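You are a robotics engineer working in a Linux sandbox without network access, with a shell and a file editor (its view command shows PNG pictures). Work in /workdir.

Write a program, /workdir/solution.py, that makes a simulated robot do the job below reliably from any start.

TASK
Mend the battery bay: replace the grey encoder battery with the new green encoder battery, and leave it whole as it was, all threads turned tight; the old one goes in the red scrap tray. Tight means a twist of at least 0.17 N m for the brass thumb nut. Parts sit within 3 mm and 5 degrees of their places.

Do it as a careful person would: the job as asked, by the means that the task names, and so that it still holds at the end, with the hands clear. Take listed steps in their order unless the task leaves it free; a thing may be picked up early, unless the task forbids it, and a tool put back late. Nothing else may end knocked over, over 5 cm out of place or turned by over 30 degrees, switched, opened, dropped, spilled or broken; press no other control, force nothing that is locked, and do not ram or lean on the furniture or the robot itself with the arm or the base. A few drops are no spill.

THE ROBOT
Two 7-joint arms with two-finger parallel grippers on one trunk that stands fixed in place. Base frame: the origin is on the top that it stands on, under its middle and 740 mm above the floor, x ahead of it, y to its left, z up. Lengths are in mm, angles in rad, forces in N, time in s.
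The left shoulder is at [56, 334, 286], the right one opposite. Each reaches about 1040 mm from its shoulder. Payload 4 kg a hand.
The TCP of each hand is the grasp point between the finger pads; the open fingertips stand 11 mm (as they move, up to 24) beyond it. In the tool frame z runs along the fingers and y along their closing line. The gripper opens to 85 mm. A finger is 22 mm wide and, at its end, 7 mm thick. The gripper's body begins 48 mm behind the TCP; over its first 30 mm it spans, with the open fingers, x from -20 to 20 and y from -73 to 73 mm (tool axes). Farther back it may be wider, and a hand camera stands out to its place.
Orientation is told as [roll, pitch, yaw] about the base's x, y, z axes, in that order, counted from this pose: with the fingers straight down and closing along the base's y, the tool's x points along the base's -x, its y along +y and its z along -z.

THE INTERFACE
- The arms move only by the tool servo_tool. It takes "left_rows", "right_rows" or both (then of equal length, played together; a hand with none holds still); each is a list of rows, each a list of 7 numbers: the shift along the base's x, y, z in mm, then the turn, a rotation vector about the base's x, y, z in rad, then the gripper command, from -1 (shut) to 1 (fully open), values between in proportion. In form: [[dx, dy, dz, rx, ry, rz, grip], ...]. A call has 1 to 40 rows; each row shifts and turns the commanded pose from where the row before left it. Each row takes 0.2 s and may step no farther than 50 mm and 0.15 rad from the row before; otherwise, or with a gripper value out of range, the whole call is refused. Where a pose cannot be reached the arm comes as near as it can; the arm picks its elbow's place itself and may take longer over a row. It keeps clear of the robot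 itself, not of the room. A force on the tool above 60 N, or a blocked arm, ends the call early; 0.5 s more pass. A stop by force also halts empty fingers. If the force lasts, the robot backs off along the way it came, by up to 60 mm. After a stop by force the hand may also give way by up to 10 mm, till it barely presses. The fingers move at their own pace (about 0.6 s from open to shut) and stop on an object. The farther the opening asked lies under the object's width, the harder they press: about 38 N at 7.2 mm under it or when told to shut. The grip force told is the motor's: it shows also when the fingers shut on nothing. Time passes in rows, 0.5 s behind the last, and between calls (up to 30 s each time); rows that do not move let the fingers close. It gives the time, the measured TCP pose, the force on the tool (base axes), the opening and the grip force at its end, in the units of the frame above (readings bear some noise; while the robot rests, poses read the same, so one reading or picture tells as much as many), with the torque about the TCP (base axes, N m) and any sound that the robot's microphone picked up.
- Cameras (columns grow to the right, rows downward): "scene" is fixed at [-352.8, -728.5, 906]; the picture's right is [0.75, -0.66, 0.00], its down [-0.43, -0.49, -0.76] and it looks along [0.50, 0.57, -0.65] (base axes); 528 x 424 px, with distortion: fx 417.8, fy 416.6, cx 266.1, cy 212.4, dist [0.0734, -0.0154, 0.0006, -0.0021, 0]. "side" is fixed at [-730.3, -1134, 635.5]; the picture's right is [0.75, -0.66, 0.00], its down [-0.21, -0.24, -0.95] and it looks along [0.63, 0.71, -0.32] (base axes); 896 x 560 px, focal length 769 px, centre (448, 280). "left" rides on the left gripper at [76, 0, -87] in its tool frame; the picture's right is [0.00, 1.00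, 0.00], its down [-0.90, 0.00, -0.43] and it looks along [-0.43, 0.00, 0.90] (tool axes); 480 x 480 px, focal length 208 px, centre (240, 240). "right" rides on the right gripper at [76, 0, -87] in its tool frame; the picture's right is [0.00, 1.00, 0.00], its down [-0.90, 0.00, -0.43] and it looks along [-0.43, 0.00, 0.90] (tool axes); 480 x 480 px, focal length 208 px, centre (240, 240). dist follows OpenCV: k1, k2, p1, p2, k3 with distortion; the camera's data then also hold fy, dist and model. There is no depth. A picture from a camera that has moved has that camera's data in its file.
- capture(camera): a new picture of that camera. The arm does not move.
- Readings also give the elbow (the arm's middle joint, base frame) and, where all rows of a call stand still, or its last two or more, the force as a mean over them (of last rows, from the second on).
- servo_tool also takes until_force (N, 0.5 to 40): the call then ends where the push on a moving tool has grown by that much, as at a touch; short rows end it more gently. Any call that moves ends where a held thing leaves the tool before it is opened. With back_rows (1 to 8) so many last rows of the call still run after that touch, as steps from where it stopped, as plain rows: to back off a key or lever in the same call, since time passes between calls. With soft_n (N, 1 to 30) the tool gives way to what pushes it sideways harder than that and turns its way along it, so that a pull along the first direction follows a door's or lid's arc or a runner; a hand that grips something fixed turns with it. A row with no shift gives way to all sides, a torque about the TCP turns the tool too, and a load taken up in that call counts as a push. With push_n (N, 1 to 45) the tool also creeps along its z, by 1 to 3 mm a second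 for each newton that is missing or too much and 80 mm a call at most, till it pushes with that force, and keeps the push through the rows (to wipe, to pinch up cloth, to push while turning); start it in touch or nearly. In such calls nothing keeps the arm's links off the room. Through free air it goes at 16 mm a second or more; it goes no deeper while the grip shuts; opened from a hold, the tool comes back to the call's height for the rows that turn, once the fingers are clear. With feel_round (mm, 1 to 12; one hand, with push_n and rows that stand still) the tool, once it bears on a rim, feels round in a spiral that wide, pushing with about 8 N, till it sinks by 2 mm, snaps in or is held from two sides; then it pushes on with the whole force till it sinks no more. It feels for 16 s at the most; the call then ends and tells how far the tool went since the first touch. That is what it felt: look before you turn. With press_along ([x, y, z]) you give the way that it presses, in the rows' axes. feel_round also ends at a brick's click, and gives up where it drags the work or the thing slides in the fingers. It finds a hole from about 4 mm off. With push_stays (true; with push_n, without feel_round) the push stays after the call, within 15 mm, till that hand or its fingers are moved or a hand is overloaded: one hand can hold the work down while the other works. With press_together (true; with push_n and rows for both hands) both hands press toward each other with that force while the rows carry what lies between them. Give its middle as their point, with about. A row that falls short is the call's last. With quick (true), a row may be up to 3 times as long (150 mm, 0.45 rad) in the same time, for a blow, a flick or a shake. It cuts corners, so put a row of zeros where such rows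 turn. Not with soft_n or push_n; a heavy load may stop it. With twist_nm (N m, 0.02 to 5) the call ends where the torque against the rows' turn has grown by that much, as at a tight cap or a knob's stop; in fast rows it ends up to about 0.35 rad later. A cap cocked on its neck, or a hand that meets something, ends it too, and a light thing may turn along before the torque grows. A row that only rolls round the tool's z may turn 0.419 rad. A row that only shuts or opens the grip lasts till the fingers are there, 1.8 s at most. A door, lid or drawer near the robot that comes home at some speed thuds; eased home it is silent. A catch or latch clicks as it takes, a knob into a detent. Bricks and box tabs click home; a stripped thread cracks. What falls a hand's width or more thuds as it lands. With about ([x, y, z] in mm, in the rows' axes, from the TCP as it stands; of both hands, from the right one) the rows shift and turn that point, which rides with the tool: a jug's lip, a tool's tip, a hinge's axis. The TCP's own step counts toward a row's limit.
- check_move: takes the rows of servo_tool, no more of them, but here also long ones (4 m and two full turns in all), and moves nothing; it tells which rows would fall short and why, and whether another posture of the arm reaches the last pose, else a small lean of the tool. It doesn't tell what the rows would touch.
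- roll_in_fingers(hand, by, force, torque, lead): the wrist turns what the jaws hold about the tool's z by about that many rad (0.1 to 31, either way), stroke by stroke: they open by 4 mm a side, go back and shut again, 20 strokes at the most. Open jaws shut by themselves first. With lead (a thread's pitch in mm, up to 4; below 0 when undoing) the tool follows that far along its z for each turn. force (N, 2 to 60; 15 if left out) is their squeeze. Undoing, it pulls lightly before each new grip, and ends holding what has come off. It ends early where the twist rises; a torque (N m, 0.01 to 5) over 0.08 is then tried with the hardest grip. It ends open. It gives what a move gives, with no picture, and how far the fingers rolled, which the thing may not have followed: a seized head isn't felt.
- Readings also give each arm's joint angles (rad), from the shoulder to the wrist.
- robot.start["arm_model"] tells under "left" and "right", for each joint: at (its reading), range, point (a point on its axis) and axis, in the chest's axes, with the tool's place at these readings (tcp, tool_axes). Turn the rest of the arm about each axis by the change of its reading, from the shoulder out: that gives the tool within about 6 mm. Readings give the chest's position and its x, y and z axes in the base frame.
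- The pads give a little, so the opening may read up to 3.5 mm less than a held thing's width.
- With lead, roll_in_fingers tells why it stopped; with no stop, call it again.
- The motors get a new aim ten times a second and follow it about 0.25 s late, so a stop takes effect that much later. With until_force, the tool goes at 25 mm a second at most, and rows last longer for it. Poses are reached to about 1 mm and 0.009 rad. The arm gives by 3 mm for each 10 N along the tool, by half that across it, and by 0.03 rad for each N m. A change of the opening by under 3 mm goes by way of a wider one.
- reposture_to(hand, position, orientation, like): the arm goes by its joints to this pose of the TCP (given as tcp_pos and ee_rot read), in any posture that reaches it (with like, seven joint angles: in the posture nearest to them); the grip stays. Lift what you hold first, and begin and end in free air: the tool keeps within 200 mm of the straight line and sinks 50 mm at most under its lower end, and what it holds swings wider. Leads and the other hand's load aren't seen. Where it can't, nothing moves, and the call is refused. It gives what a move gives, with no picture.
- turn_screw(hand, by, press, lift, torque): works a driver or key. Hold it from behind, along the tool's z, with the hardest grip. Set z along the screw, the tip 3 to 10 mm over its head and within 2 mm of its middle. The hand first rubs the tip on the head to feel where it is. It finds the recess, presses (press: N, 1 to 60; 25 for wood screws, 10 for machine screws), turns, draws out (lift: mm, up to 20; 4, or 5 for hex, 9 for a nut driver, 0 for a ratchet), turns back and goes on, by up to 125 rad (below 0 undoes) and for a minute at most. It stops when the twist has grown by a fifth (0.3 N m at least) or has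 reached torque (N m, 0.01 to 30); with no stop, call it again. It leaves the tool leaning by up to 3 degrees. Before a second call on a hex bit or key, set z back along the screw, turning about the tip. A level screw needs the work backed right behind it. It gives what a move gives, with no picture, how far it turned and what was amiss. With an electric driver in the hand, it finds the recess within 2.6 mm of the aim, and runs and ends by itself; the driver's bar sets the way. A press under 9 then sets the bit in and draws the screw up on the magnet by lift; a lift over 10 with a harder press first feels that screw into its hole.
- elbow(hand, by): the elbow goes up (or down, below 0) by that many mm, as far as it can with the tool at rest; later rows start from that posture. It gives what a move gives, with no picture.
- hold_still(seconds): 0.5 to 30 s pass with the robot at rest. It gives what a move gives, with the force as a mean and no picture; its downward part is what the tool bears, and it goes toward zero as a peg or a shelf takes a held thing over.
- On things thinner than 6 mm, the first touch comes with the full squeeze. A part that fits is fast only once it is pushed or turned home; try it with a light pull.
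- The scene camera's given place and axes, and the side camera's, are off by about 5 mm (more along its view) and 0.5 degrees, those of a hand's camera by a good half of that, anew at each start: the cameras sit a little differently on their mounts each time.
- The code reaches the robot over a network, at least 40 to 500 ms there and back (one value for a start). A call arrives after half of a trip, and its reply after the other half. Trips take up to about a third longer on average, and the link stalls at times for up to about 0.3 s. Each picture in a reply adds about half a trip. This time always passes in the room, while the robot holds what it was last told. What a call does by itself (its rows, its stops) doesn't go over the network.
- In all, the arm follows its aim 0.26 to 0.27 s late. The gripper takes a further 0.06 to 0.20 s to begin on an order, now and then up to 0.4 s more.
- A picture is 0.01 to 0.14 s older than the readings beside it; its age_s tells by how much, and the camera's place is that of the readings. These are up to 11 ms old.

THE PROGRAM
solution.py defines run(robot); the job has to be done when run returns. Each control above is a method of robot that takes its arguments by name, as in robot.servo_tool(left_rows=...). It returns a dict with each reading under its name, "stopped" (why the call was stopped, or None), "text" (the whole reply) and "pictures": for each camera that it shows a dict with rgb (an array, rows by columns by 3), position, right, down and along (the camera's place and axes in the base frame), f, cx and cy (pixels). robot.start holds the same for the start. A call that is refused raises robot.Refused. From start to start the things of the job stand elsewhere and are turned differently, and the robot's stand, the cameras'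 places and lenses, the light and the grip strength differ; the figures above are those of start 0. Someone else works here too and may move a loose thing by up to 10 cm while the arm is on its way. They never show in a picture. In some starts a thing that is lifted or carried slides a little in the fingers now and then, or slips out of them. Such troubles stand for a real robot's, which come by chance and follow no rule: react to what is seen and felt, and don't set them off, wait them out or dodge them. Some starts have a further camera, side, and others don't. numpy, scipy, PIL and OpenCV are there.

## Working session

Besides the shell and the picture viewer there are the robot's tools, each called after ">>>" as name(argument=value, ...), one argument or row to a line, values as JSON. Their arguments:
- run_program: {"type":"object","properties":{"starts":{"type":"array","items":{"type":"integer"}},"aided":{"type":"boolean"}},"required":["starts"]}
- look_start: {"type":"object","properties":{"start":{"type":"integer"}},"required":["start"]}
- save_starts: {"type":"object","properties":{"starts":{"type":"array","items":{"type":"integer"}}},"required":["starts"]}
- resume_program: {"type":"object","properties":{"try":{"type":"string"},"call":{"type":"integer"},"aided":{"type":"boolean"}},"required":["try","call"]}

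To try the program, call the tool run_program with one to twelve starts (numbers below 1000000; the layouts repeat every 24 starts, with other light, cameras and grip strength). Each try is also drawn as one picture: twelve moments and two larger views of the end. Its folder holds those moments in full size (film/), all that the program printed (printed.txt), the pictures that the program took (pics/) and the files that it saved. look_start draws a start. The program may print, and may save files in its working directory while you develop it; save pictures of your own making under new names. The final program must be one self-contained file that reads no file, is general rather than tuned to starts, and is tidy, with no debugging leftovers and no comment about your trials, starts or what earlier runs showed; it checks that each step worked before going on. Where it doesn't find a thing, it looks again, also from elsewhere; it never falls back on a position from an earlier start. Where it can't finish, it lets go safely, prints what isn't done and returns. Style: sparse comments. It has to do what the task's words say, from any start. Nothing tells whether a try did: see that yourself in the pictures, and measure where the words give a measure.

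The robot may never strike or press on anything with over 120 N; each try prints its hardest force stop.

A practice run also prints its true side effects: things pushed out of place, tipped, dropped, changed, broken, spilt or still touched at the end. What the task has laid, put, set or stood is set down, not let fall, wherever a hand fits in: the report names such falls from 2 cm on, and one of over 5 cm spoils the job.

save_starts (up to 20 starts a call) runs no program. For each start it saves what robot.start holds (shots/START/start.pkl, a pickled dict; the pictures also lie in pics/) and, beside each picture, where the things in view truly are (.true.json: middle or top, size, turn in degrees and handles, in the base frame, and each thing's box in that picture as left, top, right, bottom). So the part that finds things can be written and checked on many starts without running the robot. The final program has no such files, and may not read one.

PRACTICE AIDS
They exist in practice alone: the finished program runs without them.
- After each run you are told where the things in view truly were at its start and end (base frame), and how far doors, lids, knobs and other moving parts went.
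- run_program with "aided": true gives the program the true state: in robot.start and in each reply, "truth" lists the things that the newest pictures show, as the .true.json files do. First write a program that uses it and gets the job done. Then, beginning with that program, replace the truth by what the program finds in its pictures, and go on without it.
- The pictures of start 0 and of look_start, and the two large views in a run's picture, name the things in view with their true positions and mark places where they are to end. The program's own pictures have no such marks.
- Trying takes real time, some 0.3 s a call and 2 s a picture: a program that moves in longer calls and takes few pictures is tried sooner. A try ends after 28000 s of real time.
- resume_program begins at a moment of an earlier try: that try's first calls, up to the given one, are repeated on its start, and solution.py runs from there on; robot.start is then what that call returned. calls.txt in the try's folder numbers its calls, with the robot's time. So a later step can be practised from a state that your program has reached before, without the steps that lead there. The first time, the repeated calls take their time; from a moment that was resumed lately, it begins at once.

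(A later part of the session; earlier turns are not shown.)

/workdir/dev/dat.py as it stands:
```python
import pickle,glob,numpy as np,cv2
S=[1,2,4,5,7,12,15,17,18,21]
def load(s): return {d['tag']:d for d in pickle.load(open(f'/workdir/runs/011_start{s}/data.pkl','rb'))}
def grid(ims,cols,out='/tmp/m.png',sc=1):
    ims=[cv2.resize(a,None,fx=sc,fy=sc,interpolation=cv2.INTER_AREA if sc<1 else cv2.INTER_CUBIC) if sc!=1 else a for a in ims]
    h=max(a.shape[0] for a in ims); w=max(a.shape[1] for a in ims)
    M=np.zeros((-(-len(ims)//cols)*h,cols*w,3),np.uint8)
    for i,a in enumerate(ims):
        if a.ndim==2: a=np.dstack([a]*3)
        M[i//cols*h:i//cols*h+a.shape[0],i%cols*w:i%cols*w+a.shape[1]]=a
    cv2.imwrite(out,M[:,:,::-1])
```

```bash
cd /workdir/dev; cat p4_job.py
```

```text
# ---------------------------------------------------------------- the job

STATIONS = [(150, 740, 400, 0), (180, 520, 410, -45), (215, 330, 420, -90), (165, 120, 340, 180)]
OVERVIEWS = [(150, -90, 280, 180), (110, 0, 280, 150), (120, -150, 300, 130)]
THREAD_TURNS = 6.0
GENTLE_SQUEEZE = 2.4
NUT_OPEN, NUT_LIGHT, NUT_HARD, NUT_RIM = 34.0, 18.5, 13.0, 17.0

# Ways to lay a thing down, with their costs; from a tipped one it settles on its base.
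LAYINGS = [[(UPRIGHT, 0)],
           [(frame(roll=tip), 0) for tip in (-30, 30)] + [(frame(pitch=tip), 0) for tip in (-30, 30)],
           [(frame(roll=tip), abs(tip) / 4) for tip in (-105, -90, 90, 105)],
           [(frame(pitch=tip), abs(tip) / 2) for tip in (-105, -90, 90, 105)],
           [(UPSIDE_DOWN, 0)]]


class Job:
    def __init__(self, robot):
        self.troubles = (Setback, robot.Refused)
        self.arms = [Arm(robot, "right"), Arm(robot, "left")]
        self.arm = None
        self.aim = None
        self.stations = {}
        self.nuts = [Nut("right thumb nut", 1), Nut("left thumb nut", -1)]
        self.cover, self.tray = Cover("cover"), Tray("scrap tray")
        self.old, self.new = Battery("grey battery", GREY), Battery("green battery", GREEN, "green")
        self.cell = Cell(self.arms, [*self.nuts, self.cover, self.old, self.new, self.tray])
        for thing in (*self.nuts, self.cover, self.old):
            thing.seated = True

    def steps(self):
        return ([(f"find the bay with the {arm.name} hand", self.survey, arm) for arm in self.arms]
                + [(f"find the {thing.name}", self.locate, thing) for thing in (self.new, self.tray)]
                + [(f"take off the {nut.name}", self.remove_nut, nut) for nut in self.nuts]
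                + [("take off the cover", self.take_off, self.cover),
                   ("put the grey battery in the scrap tray", self.scrap, self.old),
                   ("fit the green battery", self.fit_battery, self.new),
                   ("refit the cover", self.fit_cover, self.cover)]
                + [(f"refit and tighten the {nut.name}", self.fit_nut, nut) for nut in self.nuts]
                + [("check the scrap tray", self.check_scrap, self.old)])

    def persist(self, step, subject):
        self.cell.tried.clear()
        for _ in range(16):
            self.aim = None
            try:
                return step(subject)
            except self.troubles as trouble:
                print(f"Setback: {trouble}")
                if self.aim is not None:
                    self.cell.tried.append((self.aim, getattr(trouble, "penalty", Setback.penalty)))
                self.draw_back()
        raise Failure("too many setbacks")

    def draw_back(self):
        with suppress(*self.troubles):
            self.arm.rise(step=10)

    # ------------------------------------------------------------ getting about

    def walk(self, arm, last):
        """Swing an arm from station to station between its resting place and the bench."""
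        stations = [arm.mirrored(*station) for station in STATIONS]
        if arm not in self.stations:
            x, y = arm.pose[:2, 3]
            arm.move(upright((min(x - 30, 260), y, 400), heading(arm.pose)), tolerance=8)
            self.stations[arm] = int(np.argmin([distance(arm.pose, station) for station in stations]))
            arm.swing(stations[self.stations[arm]])
        while self.stations[arm] != last:
            self.stations[arm] += 1 if last > self.stations[arm] else -1
            arm.swing(stations[self.stations[arm]])

    def rest(self, arm):
        if arm is self.arm and self.cell.leaflet:
            self.travel(arm.mirrored(*STATIONS[-1]))
        self.walk(arm, 0)

    def use(self, arm):
        if arm is not self.arm:
            self.rest(self.arms[arm is self.arms[0]])
            self.arm = arm
        self.walk(arm, len(STATIONS) - 1)
        if arm.bay is not None:
            self.cell.bay = arm.bay
            for thing in self.cell.things:
                if thing.seated:
                    thing.pose = arm.bay @ thing.seat

    def travel(self, goal):
        """Go to a hovering pose, making the turn on the spot wherever there is room for it."""
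        arm = self.arm
        arm.rise()
        if distance(arm.pose, goal) < 12 and angle(arm.pose, goal) < 12 and abs(arm.joints[2]) < 0.25:
            return arm.move(goal)
        turn, stops = self.cell.route(arm, arm.pose, goal)
        arm.glide(turn[0], tolerance=5)
        if len(turn) > 2:
            arm.swing(turn[-1])
        for stop in stops:
            arm.glide(stop)

    # ------------------------------------------------------------ looking

    def survey(self, arm):
        self.use(arm)
        views = [arm.look()]
        for overview in OVERVIEWS:
            arm.move(arm.mirrored(*overview))
            views.append(arm.look())
            bay = sight_bay(views[::-1])
            if bay is not None:
                break
        else:
            raise Setback("the battery bay was not seen")
        x, y = bay[0, 3], bay[1, 3] * arm.side
        for go, *where in ((arm.move, x, y, 160, 180), (arm.swing, x, y - 30, 150, 90), (arm.move, x + 10, y, 150, 0)):
            go(arm.mirrored(*where))
            views.append(arm.look())
        arm.mount, arm.bay = calibrate(views[1:], bay, self.nuts)
        views[0].remount(arm.mount)
        self.cell.leaflet = sight_leaflet(views[:-2])
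        self.use(arm)
        for view in views:
            self.notice(view)

    def sight(self, thing, view):
        """The best match of a thing in a view; one that has fallen may lie any way up, and on top of others."""
        twins = [other.pose for other in self.cell.things
                 if other is not thing and type(other) is type(thing) and other.pose is not None]

        def allowed(place):
            return (on_bench(place) and not self.cell.leaflet.hides(view.eye, place)
                    and all(rod_gap(twin[:3, 3], place, view.eye, 0) > 18 for twin in twins))

        floor = thing.seat[2, 3] - thing.resting(UPRIGHT)[2, 3] if thing.seated else 0.0
        match = best_match((sight_cover if thing is self.cover else sight_coloured)(view, thing, allowed, floor))
        missed = match.pose is None and (thing.located or not thing.hue)
        if thing.parts and not thing.seated and (thing.fallen or missed):
            drawn = self.cell.search(view, thing)
            if drawn.agreement > FAIR and (match.pose is None or drawn.pose[2, 2] < 0.9
                                           or distance(drawn.pose, match.pose) > 3.5):
                match = drawn
        pose = match.pose
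        if pose is not None:
            pose = thing.like(pose, thing.last_pose)
        if thing is self.new and match.agreement > GOOD and pose[2, 2] > 0.9 and label_sense(view, pose) < -0.06:
            pose = slid(pose, 0, 0, 180)
        return match._replace(pose=pose)

    def notice(self, view):
        """Keep track of the things that lie about; tells whether one of them has been moved."""
        moved = False
        for thing in (self.new, self.tray):
            if not thing.seated and not thing.fallen and thing is not self.arm.load:
                match = self.sight(thing, view)
                if match.agreement > GOOD:
                    moved |= thing.pose is None or distance(match.pose, thing.pose) > 10
                    thing.pose = match.pose
        return moved

    def confirm(self, thing):
        """Look again at a loose thing that the hand is above."""
        before = thing.pose
        thing.pose = self.sight(thing, self.arm.look()).pose
        if thing.pose is None or distance(before, thing.pose) > 7 or angle(before, thing.pose) > 12:
            raise Setback(f"the {thing.name} is not where it was")

    def look_round(self):
        """Views of the bench, first from where the hand is."""
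        x = self.cell.bay[0, 3]
        for arm in sorted(self.arms, key=lambda arm: arm is not self.arm):
            self.use(arm)
            yield arm.look()
            lookouts = [arm.mirrored(*lookout) for lookout in (
                (x, -120, 170, 90), (x, 0, 170, 90), (x, 0, 200, 180), (x, -150, 200, 180), (x, -150, 200, 0),
                (x, 0, 200, 0), (30, -160, 170, 90), (x + 60, -250, 200, 90))]
            while lookouts:
                lookouts.sort(key=lambda lookout: distance(arm.pose, lookout) + angle(arm.pose, lookout))
                lookout = lookouts.pop(0)
                if self.cell.rooms(arm, lookout[None], 85)[0] > 10:
                    self.travel(lookout)
                    yield arm.look()

    def locate(self, thing):
        """Look round for a thing whose place is not known."""
        if thing.pose is not None:
            return
        best = NO_MATCH
        for view in self.look_round():
            best = max(best, self.sight(thing, view), key=lambda match: match.agreement)
            if best.agreement > GOOD:
                break
        if best.agreement < GOOD and thing.parts and not thing.fallen:
            thing.lose()
            raise Setback(f"the {thing.name} was not seen standing on the bench")
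        if best.pose is None:
            raise Failure(f"the {thing.name} is nowhere to be seen")
        thing.pose = best.pose

    # ------------------------------------------------------------ handling

    def descend(self, hand):
        """Bring the open fingers down round a thing."""
        self.arm.move(backed(hand, 24), tolerance=2.0, step=5, until_force=10)
        if not self.arm.touch(hand, force=6, step=3):
            self.arm.move(hand, tolerance=0.9)
        elif distance(self.arm.pose, hand) > 6:
            raise Setback("the fingers met something on their way down")

    def take(self, thing, arm, grasp):
        self.use(arm)
        self.aim = thing.pose @ grasp.hand
        arm.grip(grasp.width + FINGER_ROOM)
        self.travel(hovering(self.aim))
        if not thing.seated:
            self.confirm(thing)
            arm.move(backed(thing.pose @ grasp.hand, 40), step=5, until_force=10)
            self.confirm(thing)
        thing.views.clear()
        self.descend(thing.pose @ grasp.hand)
        miss = (inv(thing.pose @ grasp.hand) @ arm.pose)[:3, 3] * [1, 0, 1]
        arm.grip(grasp.width - 10)
        if abs(arm.width - grasp.width) > 4:
            arm.grip(grasp.width + FINGER_ROOM)
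            raise Setback(f"the fingers did not get the {thing.name}")
        self.lift(thing, grasp._replace(hand=grasp.hand @ frame(miss)))

    def lift(self, thing, grasp):
        arm, seated = self.arm, thing.seated
        arm.load, arm.grasp, thing.seated = thing, grasp, False
        if seated and arm.touch(raised(arm.pose, thing.entry), force=25, step=3):
            raise Setback(f"the {thing.name} did not come free")
        arm.grip(arm.width - GENTLE_SQUEEZE)
        arm.rise()

    def pick(self, thing, targets):
        """Get hold of the thing in a way that suits one of the targets; tells whether there is such a way."""
        arm = self.arm
        if arm.load is thing:
            return self.cell.choose_target(arm, thing, arm.grasp, arm.pose, targets)[1] is not None
        self.locate(thing)
        plan = self.cell.choose_grasp(thing, targets, arm)
        if plan:
            self.take(thing, *plan)
        return plan is not None

    def release(self):
        arm = self.arm
        self.cell.claims.pop(arm.load, None)
        arm.load.pose, arm.load = arm.pose @ inv(arm.grasp.hand), None
        arm.grip(arm.grasp.width + FINGER_ROOM)

    def carry(self, targets):
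        """Carry the load to above one of the targets, and give that one."""
        arm = self.arm
        target = self.cell.choose_target(arm, arm.load, arm.grasp, arm.pose, targets)[1]
        if target is None:
            raise Setback(f"there is no room to put the {arm.load.name} down")
        self.aim = target @ arm.grasp.hand
        self.travel(hovering(self.aim))
        return target

    def set_down(self, targets):
        arm, thing = self.arm, self.arm.load
        target = self.carry(targets)
        hand = target @ arm.grasp.hand
        if self.notice(arm.look()):
            raise Setback("something on the bench has been moved")
        arm.move(backed(hand, 36), step=20)
        if not arm.touch(backed(hand, -8), step=2) or distance(arm.pose, hand) > 14:
            raise Setback(f"the {thing.name} did not come down where it should")
        self.release()
        thing.pose = target
        arm.rise()
        thing.pose = self.sight(thing, arm.look()).pose

    def relay(self, thing):
        """Put a thing on a free spot, as nearly upright as a grasp allows; tells whether one does."""
        for cramped, attitudes in itertools.product((False, True), LAYINGS if thing.fallen else LAYINGS[:1]):
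            spots = self.cell.spots(thing, attitudes, cramped)
            if self.pick(thing, spots):
                self.set_down(spots)
                return True
        return False

    def lay_aside(self, thing):
        if self.relay(thing):
            return
        if self.arm.load or not self.make_room(thing):
            raise Failure(f"there is no room to handle the {thing.name}")
        raise Setback(f"something was in the way of the {thing.name}")

    def make_room(self, thing):
        """Move a neighbour away from a thing, or from the spot where it could be laid."""
        loose = [other for other in (*self.nuts, self.cover, self.new)
                 if other is not thing and not other.seated and other.pose is not None]
        if thing.seated:
            self.cell.claim_spot(thing, loose, self.arm)
        else:
            self.cell.claims[thing] = thing.pose, thing.half + 60
        return any(self.cell.in_the_way(other, other.pose) and self.relay(other) for other in loose)

    def take_off(self, thing):
        self.lay_aside(thing)
        self.locate(thing)

    def fetch(self, thing, targets):
        """Pick a thing up for the targets, first laying it down in a better way if need be."""
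        for _ in range(4):
            if self.pick(thing, targets):
                return
            self.lay_aside(thing)
            self.cell.tried.append((self.aim, Setback.penalty))
        raise Setback(f"the {thing.name} still lies awkwardly")

    def seats(self, thing, yaws=(0,)):
        return Targets(np.array([self.cell.bay @ thing.seat @ frame(yaw=yaw) for yaw in yaws]), np.zeros(len(yaws)), 0)

    def insert(self, targets, short=0.0):
        """Lower the load into its seat, feeling for it where it catches, until it is that short of home."""
        arm, thing = self.arm, self.arm.load
        hand = self.carry(targets) @ arm.grasp.hand
        arm.move(raised(hand, thing.entry), tolerance=0.8, step=10)
        arm.grip(arm.width - 6.5)
        arm.touch(raised(hand, short - 4), force=4)
        for attempt in range(5):
            if attempt:
                arm.servo([STILL] * 3, push_n=8, feel_round=4)
            if arm.pose[2, 3] < hand[2, 3] + short + 2 or (thing is self.new and "heard: snap" in arm.text):
                return
        self.lay_aside(thing)
        raise Setback(f"the {thing.name} did not go in and needs a new grip")

    # ------------------------------------------------------------ the thumb nuts

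    def stroke(self, nut, sense, squeeze, step=11.3, **options):
        """Take a new grip on a nut on its stud and give it half a turn; sense 1 undoes it."""
        arm = self.arm
        middle = upright(nut.pose[:3, 3] + [0, 0, nut.grip_depth + nut.rise], 90 * arm.side)
        arm.grip(NUT_OPEN)
        if distance(arm.pose, middle) > 12 or abs(arm.joints[2]) > 0.9:
            self.travel(hovering(middle))
            self.descend(middle)
        arm.servo(rolls(-90 * sense - wrap(heading(arm.pose) - heading(middle))))
        arm.move(slid(middle, 0, 0, -90 * sense), tolerance=1.2)
        arm.grip(squeeze)
        if abs(arm.width - 2 * nut.half[0]) > 3.5:
            if arm.width < squeeze + 1:
                nut.lose()
            arm.grip(NUT_OPEN)
            raise Setback(f"the fingers did not get the {nut.name}")
        arm.servo(rolls(180 * sense, step), **options)
        nut.rise = np.clip(nut.rise + sense * PITCH / 2, 0, THREAD_TURNS * PITCH)

    def remove_nut(self, nut):
        arm = self.arm
        if self.old.seated:
            self.cell.claim_spot(self.cover, self.nuts, arm)
        for count in range(24 if nut.seated else 0):
            self.stroke(nut, 1, NUT_LIGHT if count else NUT_HARD, twist_nm=0.8)
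            if count >= 2 * THREAD_TURNS and not arm.touch(raised(arm.pose, 5), force=6, step=1):
                self.lift(nut, nut.plain_grasp(arm.side))
                break
        if nut.seated:
            raise Failure(f"the {nut.name} does not come off")
        self.take_off(nut)

    def start_nut(self, nut):
        self.fetch(nut, self.seats(nut, range(0, 360, 30)))
        arm = self.arm
        self.insert(self.seats(nut, [90 * arm.side - 90 - heading(self.cell.bay)]), short=THREAD_TURNS * PITCH)
        arm.servo(rolls(90) + rolls(-180), push_n=4)
        arm.load, nut.seated, nut.pose, nut.rise = None, True, self.cell.bay @ nut.seat, THREAD_TURNS * PITCH

    def fit_nut(self, nut):
        if not nut.seated:
            self.start_nut(nut)
        arm = self.arm
        for count in range(20):
            self.stroke(nut, -1, NUT_LIGHT, 11.3 if nut.rise > PITCH else 7, twist_nm=0.12,
                        **({"push_n": 4} if count < 2 else {}))
            if arm.stopped and nut.rise < 2 * PITCH and self.tighten():
                if abs(self.standing_proud(nut)) < 2.5:
                    return self.draw_back()
                break
        nut.fallen = True
        self.remove_nut(nut)
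        raise Setback(f"the {nut.name} did not run down as it should")

    def standing_proud(self, nut):
        """Feel how far the rim of a nut is above where it belongs."""
        arm = self.arm
        top = upright(nut.pose[:3, 3] + [0, 0, nut.half[2] + fingertip(NUT_RIM)], heading(arm.pose))
        arm.move(raised(top, 10), tolerance=1, step=10)
        arm.grip(NUT_RIM)
        arm.touch(raised(top, -4), force=3, step=1)
        proud = arm.pose[2, 3] - top[2, 3]
        arm.move(raised(top, 10), step=10)
        return proud

    def tighten(self):
        """Turn the gripped nut on in small steps until it takes the twist asked for."""
        arm, twists = self.arm, [0.0] * 3
        arm.grip(NUT_HARD)
        while np.mean(twists[-3:]) < TIGHT_NM and wrap(heading(arm.pose) - 90 * arm.side) > -110:
            arm.servo(rolls(-2.0))
            twists.append(arm.torque[2])
        arm.grip(NUT_OPEN)
        return np.mean(twists[-3:]) >= TIGHT_NM

    # ------------------------------------------------------------ the batteries and the cover

    def in_tray(self, battery):
        self.locate(self.tray)
        middle = self.cell.floor(self.tray.pose[:3, 3], battery).place
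        poses = frame(middle, heading(self.tray.pose)) @ level_poses((0, 0, 0), 12, 12, range(0, 360, 30))
        poses = np.vstack([poses @ battery.resting(attitude)
                           for attitude in (UPRIGHT, ON_SIDE, inv(ON_SIDE), ON_END, inv(ON_END), UPSIDE_DOWN)])
        return Targets(poses, norm(poses[:, :3, 3] - middle, axis=1) / 2 - 5 * (poses[:, 2, 2] - 1), 45)

    def scrapped(self, battery):
        return battery.pose is not None and (abs(inv(self.tray.pose) @ battery.pose)[:3, 3] < [42, 37, 22]).all()

    def scrap(self, battery):
        self.fetch(battery, self.in_tray(battery))
        self.set_down(self.in_tray(battery))
        self.locate(battery)
        if not self.scrapped(battery):
            raise Setback(f"the {battery.name} is not in the scrap tray")

    def check_scrap(self, battery):
        for view in self.look_round() if self.scrapped(battery) else []:
            if self.cell.in_sight(view, battery.pose[None, :3, 3] + [0, 0, 12], battery)[0]:
                self.notice(view)
                battery.pose = self.sight(battery, view).pose
                self.locate(battery)
                break
        if not self.scrapped(battery):
            self.scrap(battery)

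    def leave_seated(self, thing):
        self.release()
        seat = self.cell.bay @ thing.seat
        thing.seated, thing.pose = True, seat
        self.arm.move(raised(hovering(self.arm.pose), 15), step=10)
        seen = self.sight(thing, self.arm.look()).pose
        if seen is None or distance(seen, seat) > 4 or angle(thing.like(seen, seat), seat) > 5:
            thing.lose()
            raise Setback(f"the {thing.name} is not in its place")

    def fit_battery(self, battery):
        self.fetch(battery, self.seats(battery))
        self.insert(self.seats(battery))
        self.arm.servo([STILL] * 6, push_n=18)
        self.leave_seated(battery)

    def fit_cover(self, cover):
        self.fetch(cover, self.seats(cover))
        self.insert(self.seats(cover))
        self.leave_seated(cover)

    def finish(self):
        """Put down whatever is still held and take the hands away."""
        arm = self.arm
        with suppress(Failure, *self.troubles):
            if arm.load:
                self.lay_aside(arm.load)
        with suppress(*self.troubles):
            if arm.load:
                arm.touch(at_height(arm.pose, 20), step=4)
                self.release()
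            self.rest(arm)


def run(robot):
    job = Job(robot)
    steps = job.steps()
    try:
        while steps:
            job.persist(*steps[0][1:])
            steps.pop(0)
        print("The battery bay is mended.")
    except Failure as failure:
        print(f"Stopped: {failure}. Not done: {'; '.join(step[0] for step in steps)}.")
    finally:
        job.finish()
```

```bash
cd /workdir/dev; cat tail.py; echo ------; cat x8.py; echo ------; cat x9.py; echo; ps aux | grep b5 | head; cat /tmp/o1; cat ed.py lg.sh sl.sh dr.sh
```

```text
# ==== DEV ====
import pickle as _pk, traceback as _tb, sys as _sys, time as _time
_run, _print = run, print
_LOG = []; _PICS = []; _J = []
def _log(*a): _LOG.append(' '.join(str(x) for x in a))
def print(*a): _log('##', *a); _print(*[str(x)[:150] for x in a])
def _where():
    f, n = _sys._getframe(2), []
    while f and f.f_code.co_name not in ('persist', 'run'):
        if f.f_code.co_name not in ('servo',): n.append(f.f_code.co_name)
        f = f.f_back
    return '/'.join(n[::-1])
class _Proxy:
    def __init__(s, r): s.r, s.start, s.Refused, s.n = r, r.start, r.Refused, 0
    def __getattr__(s, name):
        def call(**k):
            s.n += 1
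            try: t = getattr(s.r, name)(**k)
            except s.r.Refused as e:
                _log(s.n, _where(), 'REFUSED', e, k if name != 'servo_tool' else ''); raise
            if name == 'capture':
                tr = [x for x in t.get('truth', []) if any(w in x['name'] for w in ('thumb', 'battery cover', 'encoder b', 'scrap'))]
                _log(s.n, _where(), 'PIC', *[f"{x['name'].split()[0][:3] if 'cover' not in x['name'] else 'cov'}{[round(v) for v in x.get('centre', x.get('top'))]}y{x.get('yaw')}t{x.get('tilt')}".replace(' ', '') for x in tr])
                a = [a for a in _J[0].arms if a.name == k['camera']]
                if a:
                    a = a[0]
                    _PICS.append(dict(n=s.n, where=_where(), hand=a.name, cam={q: v for q, v in t['pictures'][k['camera']].items() if q != 'rgb'}, pose=a.pose, w=a.width, mount=a.mount, bay=a.bay, load=a.load and a.load.name, grasp=a.grasp and a.grasp.hand, truth=t.get('truth'), leaflet=_J[0].cell.leaflet and _J[0].cell.leaflet.foot, known={x.name: x.pose for x in _J[0].cell.things}))
                return t
            h = k.get('hand') or ('left' if 'left_rows' in k else 'right' if 'right_rows' in k else _J[0].arm.name)
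            extra = [l for l in t['text'].split('\n') if not l.startswith(('left_', 'right_', 'chest', 'time', 'truth', 'left joints', 'right joints', 'stopped'))]
            f = lambda v, d=1: ','.join(f'{x:.{d}f}' for x in v)
            _log(s.n, f"t{t['time']:.0f}", h[0].upper(), _where(), 'p', f(t[h + '_tcp_pos']), 'r', f(np.degrees(t[h + '_ee_rot'])), 'q', f(np.array(t[h + '_joint angles'])[[2, 4, 5, 6]]), 'e%.0f' % t[h + '_elbow'][0], 'F', f(t[h + '_ft_force']), 'T', f(t[h + '_torque'], 2), 'w', t[h + '_grip_width'], (t['stopped'] or '')[:90].replace('stopped in ', 'STOP '), *[e[:140] for e in extra])
            return t
        return call
_init, _sight = Job.__init__, Job.sight
def _i(s, r): _J.append(s); _init(s, r)
def _s(s, thing, view, *a, **k):
    t0 = _time.process_time(); r = _sight(s, thing, view, *a, **k)
    _log('     sight', thing.name, round(float(r[1]), 2), *(() if r[2] is None else (r[2][:3, 3].round(1), round(heading(r[2]), 1), 'up', r[2][2, :3].round(0) + 0)), f'{_time.process_time() - t0:.1f}s'); return r
Job.__init__, Job.sight = _i, _s
_sp = Job.standing_proud
def _p2(s, n):
    r = _sp(s, n); _log('     proud', round(r, 2)); return r
Job.standing_proud = _p2
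_cal = calibrate
def calibrate(*a):
    r = _cal(*a); _log('     calibrate', r[0].round(2), r[1][:3, 3].round(2), round(heading(r[1]), 2)); return r
def run(robot):
    try: _run(_Proxy(robot))
    except Exception:
        _log(_tb.format_exc()); _print(_tb.format_exc()[-600:])
    open('log.txt', 'w').write('\n'.join(_LOG) + '\n'); _pk.dump(_PICS, open('pics.pkl', 'wb'))
------
_servo, _lift = Arm.servo, Job.lift
_S = dict(rng=None, left=None, n={})
def _l(s, thing, grasp):
    if _S['rng'] is None: _S['rng'] = np.random.default_rng(int(abs(s.arm.mount).sum() * 1e6))
    r = _S['rng']; n = _S['n'].get(thing.name, 0)
    _S['left'] = r.choice([r.integers(5, 8), r.integers(7, 16)]) if n < 1 and r.random() < (0.3 if thing.seated and thing is not s.old else 0.85) else None
    return _lift(s, thing, grasp)
def _sv(s, rows, **o):
    if s.load and _S['left'] is not None and not o and len(rows) > 1:
        if _S['left'] < len(rows):
            k, _S['left'] = max(int(_S['left']) - 1, 0), None
            _S['n'][s.load.name] = 1
            _log('#### DROP', s.load.name)
            g = lambda w: float(np.clip(w / 42.5 - 1, -1, 1))
            R = [[*map(float, r), g(s.opening + 8 * (i >= k))] for i, r in enumerate(rows[:k + 4])]
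            s.robot.servo_tool(**{s.name + '_rows': R + [STILL + [g(s.opening + 8)]]})
            return _servo(s, [STILL])
        _S['left'] -= len(rows)
    return _servo(s, rows, **o)
Arm.servo, Job.lift = _sv, _l
_p3 = print
def print(*a):
    if 'slipped' in str(a[0]): _log('##', *a)
    else: _p3(*a)
------
def _drop(s, thing):
    r = np.random.default_rng(int(abs(s.arm.mount).sum() * 1e6) + len(thing.name))
    if not s.pick(thing, s.cell.spots(thing, LAYINGS[0], True)): return
    arm, bx = s.arm, s.cell.bay[0, 3]
    if thing is s.cover: p = (bx + r.uniform(-10, 10), r.uniform(-125, -70)); h = r.uniform(20, 160)
    elif thing is s.old:
        a = r.uniform(-1.5, 1.5); p = s.tray.pose[:2, 3] + r.uniform(35, 60) * np.array([np.cos(a), np.sin(a)]); h = r.uniform(0, 180)
    else: p = (bx + r.uniform(-15, 15), r.uniform(-50, 50)); h = r.uniform(0, 180)
    s.travel(upright((*p, 152), h * arm.side))
    if thing is s.old: arm.touch(at_height(arm.pose, 85), step=5)
    if thing is s.new: arm.touch(at_height(arm.pose, 135), step=5)
    s.release(); thing.lose(); arm.rise()
def _round(s, _):
    for v in s.look_round():
        if s.arm.side < 0: break
_steps = Job.steps
Job.steps = lambda s: _steps(s)[:6] + [('drop', lambda t: _drop(s, t), t) for t in (s.cover, s.old, s.new)] + [('look', lambda _: [s.use(s.arms[1])] + list(itertools.islice(s.look_round(), 7)), None)]

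agent    10003  0.0  0.0   4320  2700 ?        S    04:55   0:00 grep b5
def sub(f,*pairs):
    s=open('/workdir/dev/'+f).read()
    for a,b in zip(pairs[::2],pairs[1::2]):
        assert s.count(a)==1,(f,s.count(a),a)
        s=s.replace(a,b)
    open('/workdir/dev/'+f,'w').write(s)
def cut(f,a,b,new):
    s=open('/workdir/dev/'+f).read(); i=s.index(a); j=s.index(b,i+1) if b else len(s)
    open('/workdir/dev/'+f,'w').write(s[:i]+new+s[j:])
#!/bin/bash
# lg.sh run from to : log lines by call number
awk -v a=$2 -v b=$3 '{ if ($1 ~ /^[0-9]+$/) n=$1; if (n>=a && n<=b) print }' /workdir/runs/$1/log.txt | sed 's/the force on the tool chang.*/TOUCH/; s/ (left hand)//; s/ (right hand)//; s/fetch_upright\///; s/fetch\///' | cut -c1-${4:-200}
#!/bin/bash
# sl.sh run from to : short log
./lg.sh $1 $2 $3 400 | grep -v REFUSED | sed 's/ F [^ ]* T [^ ]*//; s/fit_nut\/start_nut\///; s/lay_aside\/relay\///; s/remove_nut\/take_off\///; s/pick\/take\///; s/[a-z]* hand out of reach, approached as far as the arm can: /OOR /; s/ \(cov\|gre\|red\|scr\)\[[^ ]*//g; s/\.[0-9]\([, ]\)\(-\?[0-9]*\)\.[0-9],\(-\?[0-9]*\)\.[0-9] r/\1\2,\3 r/; s/ t[0-9]* / /' | awk '{k=$3" "$5" "$7; if (k!=p) print; p=k}' | cut -c1-${4:-170}
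#!/bin/bash
# dr.sh RUN k lines : log after the k-th last drop
f=/workdir/runs/$1/log.txt; n=$(grep -n -E "DROP|slipped" $f | grep -E "${4:-DROP}" | tail -$2 | head -1 | cut -d: -f1)
sed -n "$((n-1)),$((n+$3))p" $f | sed -E 's/ q [^ ]* e[0-9-]* / /; s/ T [^ ]* / /; s/ [a-z_]+(\/[a-z_<>]+)*\/([a-z_]+\/[a-z_]+) / \2 /; s/ red\[.*//' | cut -c1-190
```

```bash
cd /workdir/dev; ls ../runs | tail -30; grep -n "elbow" ../runs/028_start12/log.txt | head -3; grep -l "elbow is too near" ../runs/*/log.txt
```

```text
026_start47
026_start49
026_start51
026_start52
026_start55
026_start57
027_start0
027_start1
027_start10
027_start11
027_start18
027_start19
027_start2
027_start4
027_start5
027_start6
027_start7
027_start8
028_start0
028_start1
028_start10
028_start12
028_start14
028_start15
028_start16
028_start17
028_start18
028_start19
028_start5
028_start7
279:## Setback: the left elbow is too near the wall
283:## Setback: the left elbow is too near the wall
287:## Setback: the left elbow is too near the wall
../runs/028_start12/log.txt
```

```bash
cd /workdir/dev; cat t13.py; echo -----; cat g6.py | head -40; echo ----; cat b4.py; cat b4.sh; echo ----; cat b3.py
```

```text
from t6 import *
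import collections
rng=np.random.default_rng(int(sys.argv[1])); n=0; kind=sys.argv[3]; tot=collections.Counter()
while n<int(sys.argv[2]):
    bx=rng.choice([115,115,165]); J=Job(rb); C=J.cell; C.bay=frame((bx,0,0),-90); C.leaflet=Leaflet(bx+rng.uniform(70,105),rng.uniform(-100,100),0)
    J.tray.pose=frame((60,190,12.5),-80); arm=J.arms[1]; J.new.pose=frame((rng.uniform(30,170),rng.uniform(-240,-110),12.5),rng.uniform(0,180))
    t={'nut':J.nuts[1],'new':J.new,'cover':J.cover}[kind]; home=J.new.pose
    for o in J.nuts+[J.cover]:
        o.seated=False; o.pose=C.choose_target(arm,o,o.plain_grasp(1),upright((0,0,0),180),C.spots(o,LAYINGS[0]))[1]
    if kind=='nut':
        J.cover.pose=C.bay@J.cover.seat; J.cover.seated=True
    if kind!='new' and rng.random()<.5: J.new.pose=C.bay@J.new.seat; J.new.seated=True
    s=rng.choice([1,1,rng.random()]); pl=C.bay[:3,3]*(1-s)+s*t.pose[:3,3]+rng.normal(0,{'nut':75,'new':28,'cover':20}[kind],3); pl=C.floor(pl,t).place
    k={'nut':rng.choice([0,0,2,3,3]),'new':rng.choice([0,0,1,2,2,3,3,3]),'cover':3}[kind]
    t.pose=t.resting(frame(pl,rng.uniform(0,360))@[ON_SIDE,ON_END,UPSIDE_DOWN,UPRIGHT][k],pl[2]); t.fallen=True
    if C.gap(apply(t.pose,t.corners()),t).min()<-2 or not on_bench(pl): continue
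    n+=1; out=[]; t0=time.time()
    for hop in range(6):
        if C.choose_grasp(t,J.seats(t,range(0,360,30) if kind=='nut' else [0]),arm): out.append('SEAT'); break
        for cr,(i,A) in itertools.product((False,True),enumerate(LAYINGS)):
            S=C.spots(t,A)._replace(cramped=cr); p=C.choose_grasp(t,S,arm)
            if p: break
        else: out.append('STUCK'); break
        arm,g=p; P=C.choose_target(arm,t,g,t.pose@g.hand,S)[1]; out.append(f'{arm.name[0]}{"C"*cr}{d(t.pose@g.hand)}>{i}{d(P@g.hand)}')
        up=P[2,:3]; j=abs(up).argmax() if kind!='nut' else 2
        if kind=='nut' and abs(up[2])<.7: v=np.array([0,0,1])-P[:3,2]*up[2]
        else: v=P[:3,j]*np.sign(up[j])
        R=np.eye(4); R[:3,:3]=Rotation.align_vectors([[0,0,1]],[v])[0].as_matrix()@P[:3,:3]; R[:3,3]=P[:3,3]; t.pose=t.resting(R)
    tot[(out[-1][:5],len(out))]+=1
    if out[-1]!='SEAT' or len(out)>4 or time.time()-t0>60: print(bx,'SEUP'[k],pl.round(),'leaf',round(float(box_gap(pl,C.leaflet.pose,C.leaflet.half))),*out,f'{time.time()-t0:.0f}s',flush=True)
print(tot)
-----
from g1 import *
import types
st=pickle.load(open('/workdir/shots/0/start.pkl','rb')); rb=types.SimpleNamespace(start=st,Refused=KeyError)
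def mkjob(p):
    J=Job(rb); c,_=mkcell(p); J.cell.bay,J.cell.leaflet=c.bay,c.leaflet; J.arm=J.arms[p['hand']=='left']
    for t in J.cell.things: t.pose=p['known'][t.name]; t.seated=t is not J.tray and t.pose is not None and distance(t.pose,c.bay@t.seat)<3
    return J
if __name__=='__main__':
  for run in ['012_start4','012_start7','012_start18']:
    for p in pics(run):
        if 'leave' in p['where'] or p['where']=='scrap/look':
            J=mkjob(p); t=J.cover if 'cover' in p['where'] else J.new if 'fit' in p['where'] else J.old; m=J.sight(t,view(p)); print(run,t.name,round(m.agreement,2),round(distance(m.pose,t.pose),1),round(angle(m.pose,t.pose),1),J.scrapped(J.old))
----
from g6 import *
import time
CASES=pickle.load(open('tilt.pkl','rb'))
IM=[]
for i,(run,k,t,P) in enumerate(CASES):
    if k!='cover' or i%2!=int(sys.argv[1]): continue
    J=mkjob(P[0]); th=J.cover; th.lose(); c=np.array(t['centre']); out=[]; t0=time.time()
    for p in P:
        v=view(p); M=sorted(sight_cover(v,th,lambda q:on_bench(q) and not J.cell.leaflet.hides(v.eye,q),0),key=lambda m:-m.score)
        e=lambda m:norm(apply(m.pose,[0,0,-2.5])-c)
        T=[m for m in M if e(m)<15][:1]; F=[m for m in M if e(m)>=15][:1]
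        for m in F:
            if m.agreement>.62: IM.append(cv2.resize(crop(p,m.pose[:3,3],90,2,apply(m.pose,th.edges[:,:3])),(200,200))); cv2.putText(IM[-1],f"{i} {m.agreement:.2f} t{lean(m.pose@DOWN):.0f} z{m.pose[2,3]:.0f}",(2,12),0,.45,(255,255,0),1)
        out.append('['+' '.join([f"{m.agreement:.2f} e{e(m):.0f} t{lean(m.pose@DOWN):.0f}" for m in T]+[f"F{m.agreement:.2f}" for m in F])+']')
    print(i,f"t{t['tilt']} z{c[2]:.0f}",*out,f'{(time.time()-t0)/len(P):.0f}s',flush=True)
pickle.dump(IM,open('/tmp/im'+sys.argv[1],'wb'))
python3 b4.py 0 > /tmp/o0 & python3 b4.py 1 > /tmp/o1; wait; cat /tmp/o0 /tmp/o1 | sort -n
python3 -c "
import pickle,cv2,numpy as np
I=(pickle.load(open('/tmp/im0','rb'))+pickle.load(open('/tmp/im1','rb')))[:18]; I+=[np.zeros((200,200,3),np.uint8)]*(-len(I)%6 or 6*(not I))
cv2.imwrite('/tmp/a.png',np.vstack([np.hstack(I[i:i+6]) for i in range(0,len(I),6)])[:,:,::-1])"
----
from g6 import *
import time
CASES=pickle.load(open('tilt.pkl','rb'))
for i,(run,k,t,P) in enumerate(CASES):
    if k=='cover' or i%2!=int(sys.argv[1]): continue
    J=mkjob(P[0]); th=getattr(J,k); th.lose(); c=np.array(t['centre']); out=[]
    for p in P:
        v=view(p)
        if not J.cell.in_sight(v,c[None]+[0,0,5],th)[0]: continue
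        th.pose=frame(v.level_point(v.project(c),J.cell.floor(c,th).place[2]+13),0,10)
        m=J.cell.search(v,th)
        if m.pose is None: out.append('-'); continue
        t0=time.time(); f=propped(th.views[:3],th,m,J.cell.floor(m.pose[:3,3],th))
        out.append(f"[{m.agreement:.2f} e{norm(m.pose[:3,3]-c):.0f} > x{f.score/m.score:.2f} {f.agreement:.2f} e{norm(f.pose[:3,3]-c):.0f} t{lean(f.pose@DOWN):.0f}]")
        if len(out)==4: break
    print(i,f"t{t['tilt']} z{c[2]:.0f}",*out,f'{time.time()-t0:.0f}s' if out else '',flush=True)
```

```bash
cd /workdir/dev; cat /tmp/o1 | tail; sed -n 255,284p ../runs/028_start12/log.txt | cut -c1-210 | sed 's/ F [^ ]* T [^ ]*//'; cat t6.py | head -30
```

```text
MISS 025_start24 376 ck/take/confirm/look
MISS 025_start3 305 ck/take/confirm/look
MISS 025_start30 306 ck/take/confirm/look
026_start38 265 ck/take/confirm/look [0.7 0.3 3.2 1.1 7.6]
MISS 026_start38 295 /relay/set_down/look
026_start38 296 ck/take/confirm/look [0.7 0.1 2.3 0.6 8.4]
026_start45 212 /relay/set_down/look [1.  0.6 7.7 0.2 3.8]
MISS 026_start46 271 ck/take/confirm/look
MISS 026_start51 289 ck/take/confirm/look
1 80 [[0.57, 0.14, 0.5, 0.0, 0.0], [0.76, 0.67, 0.5, 0.32, 0.0], [0.94, 1.43, 0.59, 0.96, 0.19]]
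225 t551 L <lambda>/_drop/travel/glide/move p 114.6,-1.9,151.7 r 0.2,-0.2,54.4 q -0.6,0.3,0.8,0.5 e151 w 52.0 
226 t553 L <lambda>/_drop/travel/glide/tuck/swing p 114.6,-2.3,152.0 r 0.3,-0.4,54.4 q -0.1,0.0,0.8,0.8 e93 w 52.0 
227 t557 L <lambda>/_drop/travel/glide/move p 110.4,175.9,152.0 r 0.0,-0.1,54.4 q -0.6,-0.1,0.7,1.1 e31 w 52.0  left hand out of reach, approached as far as the arm can: row 7 (
## Setback: the left hand fell short of its goal
228 t559 L <lambda>/_drop/travel/glide/tuck/swing p 110.3,176.1,151.9 r 0.0,-0.1,54.4 q -0.5,-0.1,0.7,1.0 e34 w 52.0 
229 t560 L <lambda>/_drop/travel/glide/tuck/swing p 110.4,176.0,152.0 r 0.0,-0.1,54.4 q -0.5,-0.1,0.7,1.0 e34 w 52.0 
230 t561 L <lambda>/_drop/travel/glide/tuck/swing p 110.4,176.0,152.0 r 0.0,-0.1,54.4 q -0.5,-0.1,0.7,1.0 e34 w 52.0 
231 t563 L <lambda>/_drop/travel/glide/move p 112.6,-1.0,151.8 r 0.0,-0.2,54.4 q -0.5,0.2,0.8,0.5 e144 w 52.0 
232 t566 L <lambda>/_drop/travel/glide/tuck/swing p 113.2,-0.6,151.7 r 0.2,-0.1,54.4 q -0.0,0.0,0.8,0.8 e88 w 52.0 
233 t568 L <lambda>/_drop/travel/glide/move p 110.3,171.2,151.5 r 0.1,-0.1,54.4 q -0.2,-0.0,0.7,1.0 e53 w 52.0  left hand out of reach, approached as far as the arm can: row 6
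## Setback: the left hand fell short of its goal
234 t570 L <lambda>/_drop/travel/glide/move p 113.9,-2.5,150.8 r -0.2,-0.3,54.4 q -0.2,0.1,0.8,0.7 e110 w 52.0 
235 t574 L <lambda>/_drop/travel/glide/move p 110.6,179.8,153.5 r 0.1,0.0,53.9 q -0.7,-0.1,0.7,1.2 e14 w 52.0  left hand out of reach, approached as far as the arm can: row 7
## Setback: the left hand fell short of its goal
236 t576 L <lambda>/_drop/travel/glide/tuck/swing p 110.8,179.8,153.5 r 0.1,0.0,53.9 q -0.7,-0.1,0.7,1.1 e19 w 52.0 
237 t577 L <lambda>/_drop/travel/glide/tuck/swing p 110.7,179.8,153.5 r 0.1,0.0,53.9 q -0.7,-0.1,0.7,1.1 e19 w 52.0 
238 t578 L <lambda>/_drop/travel/glide/tuck/swing p 110.7,179.8,153.5 r 0.1,0.0,53.9 q -0.7,-0.1,0.7,1.1 e19 w 52.0 
239 t580 L <lambda>/_drop/travel/glide/move p 114.6,-0.6,152.0 r 0.2,-0.1,54.0 q -0.7,0.3,0.8,0.4 e166 w 52.0 
240 t583 L <lambda>/_drop/travel/glide/tuck/swing p 114.7,-0.9,151.9 r 0.3,-0.3,54.1 q -0.0,0.0,0.8,0.8 e92 w 52.0 
241 t587 L <lambda>/_drop/travel/glide/move p 109.5,183.8,153.3 r 0.0,-0.1,54.1 q -1.9,0.6,0.8,0.2 e218 w 52.0  left hand out of reach, approached as far as the arm can: row 7 (
## Setback: the left hand fell short of its goal
242 <lambda>/_drop/travel/glide/tuck/swing REFUSED it found no way there; nothing moved {'hand': 'left', 'position': [109.5, 183.8, 153.3], 'orientation': [0.0, -0.0020000000000000018, 0.9439999999999998], 'lik
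243 t589 L <lambda>/_drop/travel/glide/tuck/swing p 109.4,183.3,153.5 r 0.0,-0.1,54.0 q -1.9,0.6,0.8,0.2 e219 w 52.0 
244 t590 L <lambda>/_drop/travel/glide/tuck/swing p 109.4,183.3,153.4 r 0.0,-0.1,54.0 q -1.9,0.6,0.8,0.2 e219 w 52.0 
## Setback: the left elbow is too near the wall
245 <lambda>/_drop/travel/glide/tuck/swing REFUSED it found no way there; nothing moved {'hand': 'left', 'position': [109.4, 183.3, 153.4], 'orientation': [-1.1102230246251565e-16, -0.0020000000000000018, 0.942
246 t592 L <lambda>/_drop/travel/glide/tuck/swing p 109.4,183.3,153.5 r 0.0,-0.1,54.0 q -1.9,0.6,0.8,0.2 e219 w 52.0 
247 t593 L <lambda>/_drop/travel/glide/tuck/swing p 109.4,183.3,153.5 r 0.0,-0.1,54.0 q -1.9,0.6,0.8,0.2 e219 w 52.0 
## Setback: the left elbow is too near the wall
248 <lambda>/_drop/travel/glide/tuck/swing REFUSED it found no way there; nothing moved {'hand': 'left', 'position': [109.4, 183.3, 153.5], 'orientation': [-1.1102230246251565e-16, -0.0020000000000000018, 0.942
# offline planner test
import pickle,types,time,json,glob,sys
from prog import *
from dat import S,load
st=pickle.load(open('/workdir/shots/0/start.pkl','rb')); rb=types.SimpleNamespace(start=st,Refused=KeyError)
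def d(P): return f"({P[0,3]:.0f},{P[1,3]:.0f} h{heading(P):.0f} l{lean(P):.0f})"
def sim(bx,g,gy,tr,ty,lf):
    J=Job(rb); C=J.cell; C.bay=frame((bx,0,0),-90); C.leaflet=Leaflet(*lf)
    for t in C.things:
        if t.seated: t.pose=C.bay@t.seat
    J.new.pose=frame((*g,12.5),gy); J.tray.pose=frame((*tr,12.5),ty); arm=J.arms[1]; out=[]; t0=time.time()
    def tf(t,T,seat=False):
        nonlocal arm
        p=C.choose_grasp(t,T,arm)
        if not p: out.append(t.name[:5]+':NONE'); return False
        arm,gr=p; c,P=C.choose_target(arm,t,gr,t.pose@gr.hand,T)
        out.append(f"{t.name[:5]}:{arm.name[0]}"+('' if t.seated or (seat and t is not J.new) else d(t.pose@gr.hand))+'>'+(f'h{heading(P@gr.hand):.0f}' if seat else d(P@gr.hand))); t.pose=P; t.seated=seat; return True
    for t in J.nuts:
        gr=t.plain_grasp(arm.side); c,P=C.choose_target(arm,t,gr,upright((0,0,0),180),C.spots(t,LAYINGS[0])); t.pose=P; t.seated=False; out.append('N'+d(P@gr.hand))
    tf(J.cover,C.spots(J.cover,LAYINGS[0]))
    tf(J.old,J.in_tray(J.old))
    for t,y in ((J.new,[0]),(J.cover,[0,180]),(J.nuts[0],range(0,360,30)),(J.nuts[1],range(0,360,30))):
        for k in range(3):
            if tf(t,J.seats(t,y),True) or not tf(t,C.spots(t,LAYINGS[0])): break
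    print(bx,g,gy,*out,f'{time.time()-t0:.0f}s')
if __name__=='__main__':
  for s in S:
    D=load(s); T={t['name']:t for x in D.values() for t in x['truth']}; L=T['battery leaflet']; g=T['green encoder battery']; t=T['red scrap tray']
    print(s,end=' '); sim(T['battery cover']['centre'][0],g['centre'][:2],g['yaw'],t['top'][:2],t['yaw'],(L['centre'][0]-60+L['centre'][1]*np.tan(np.radians(L['yaw']+90)),L['centre'][1],L['yaw']+90))
```

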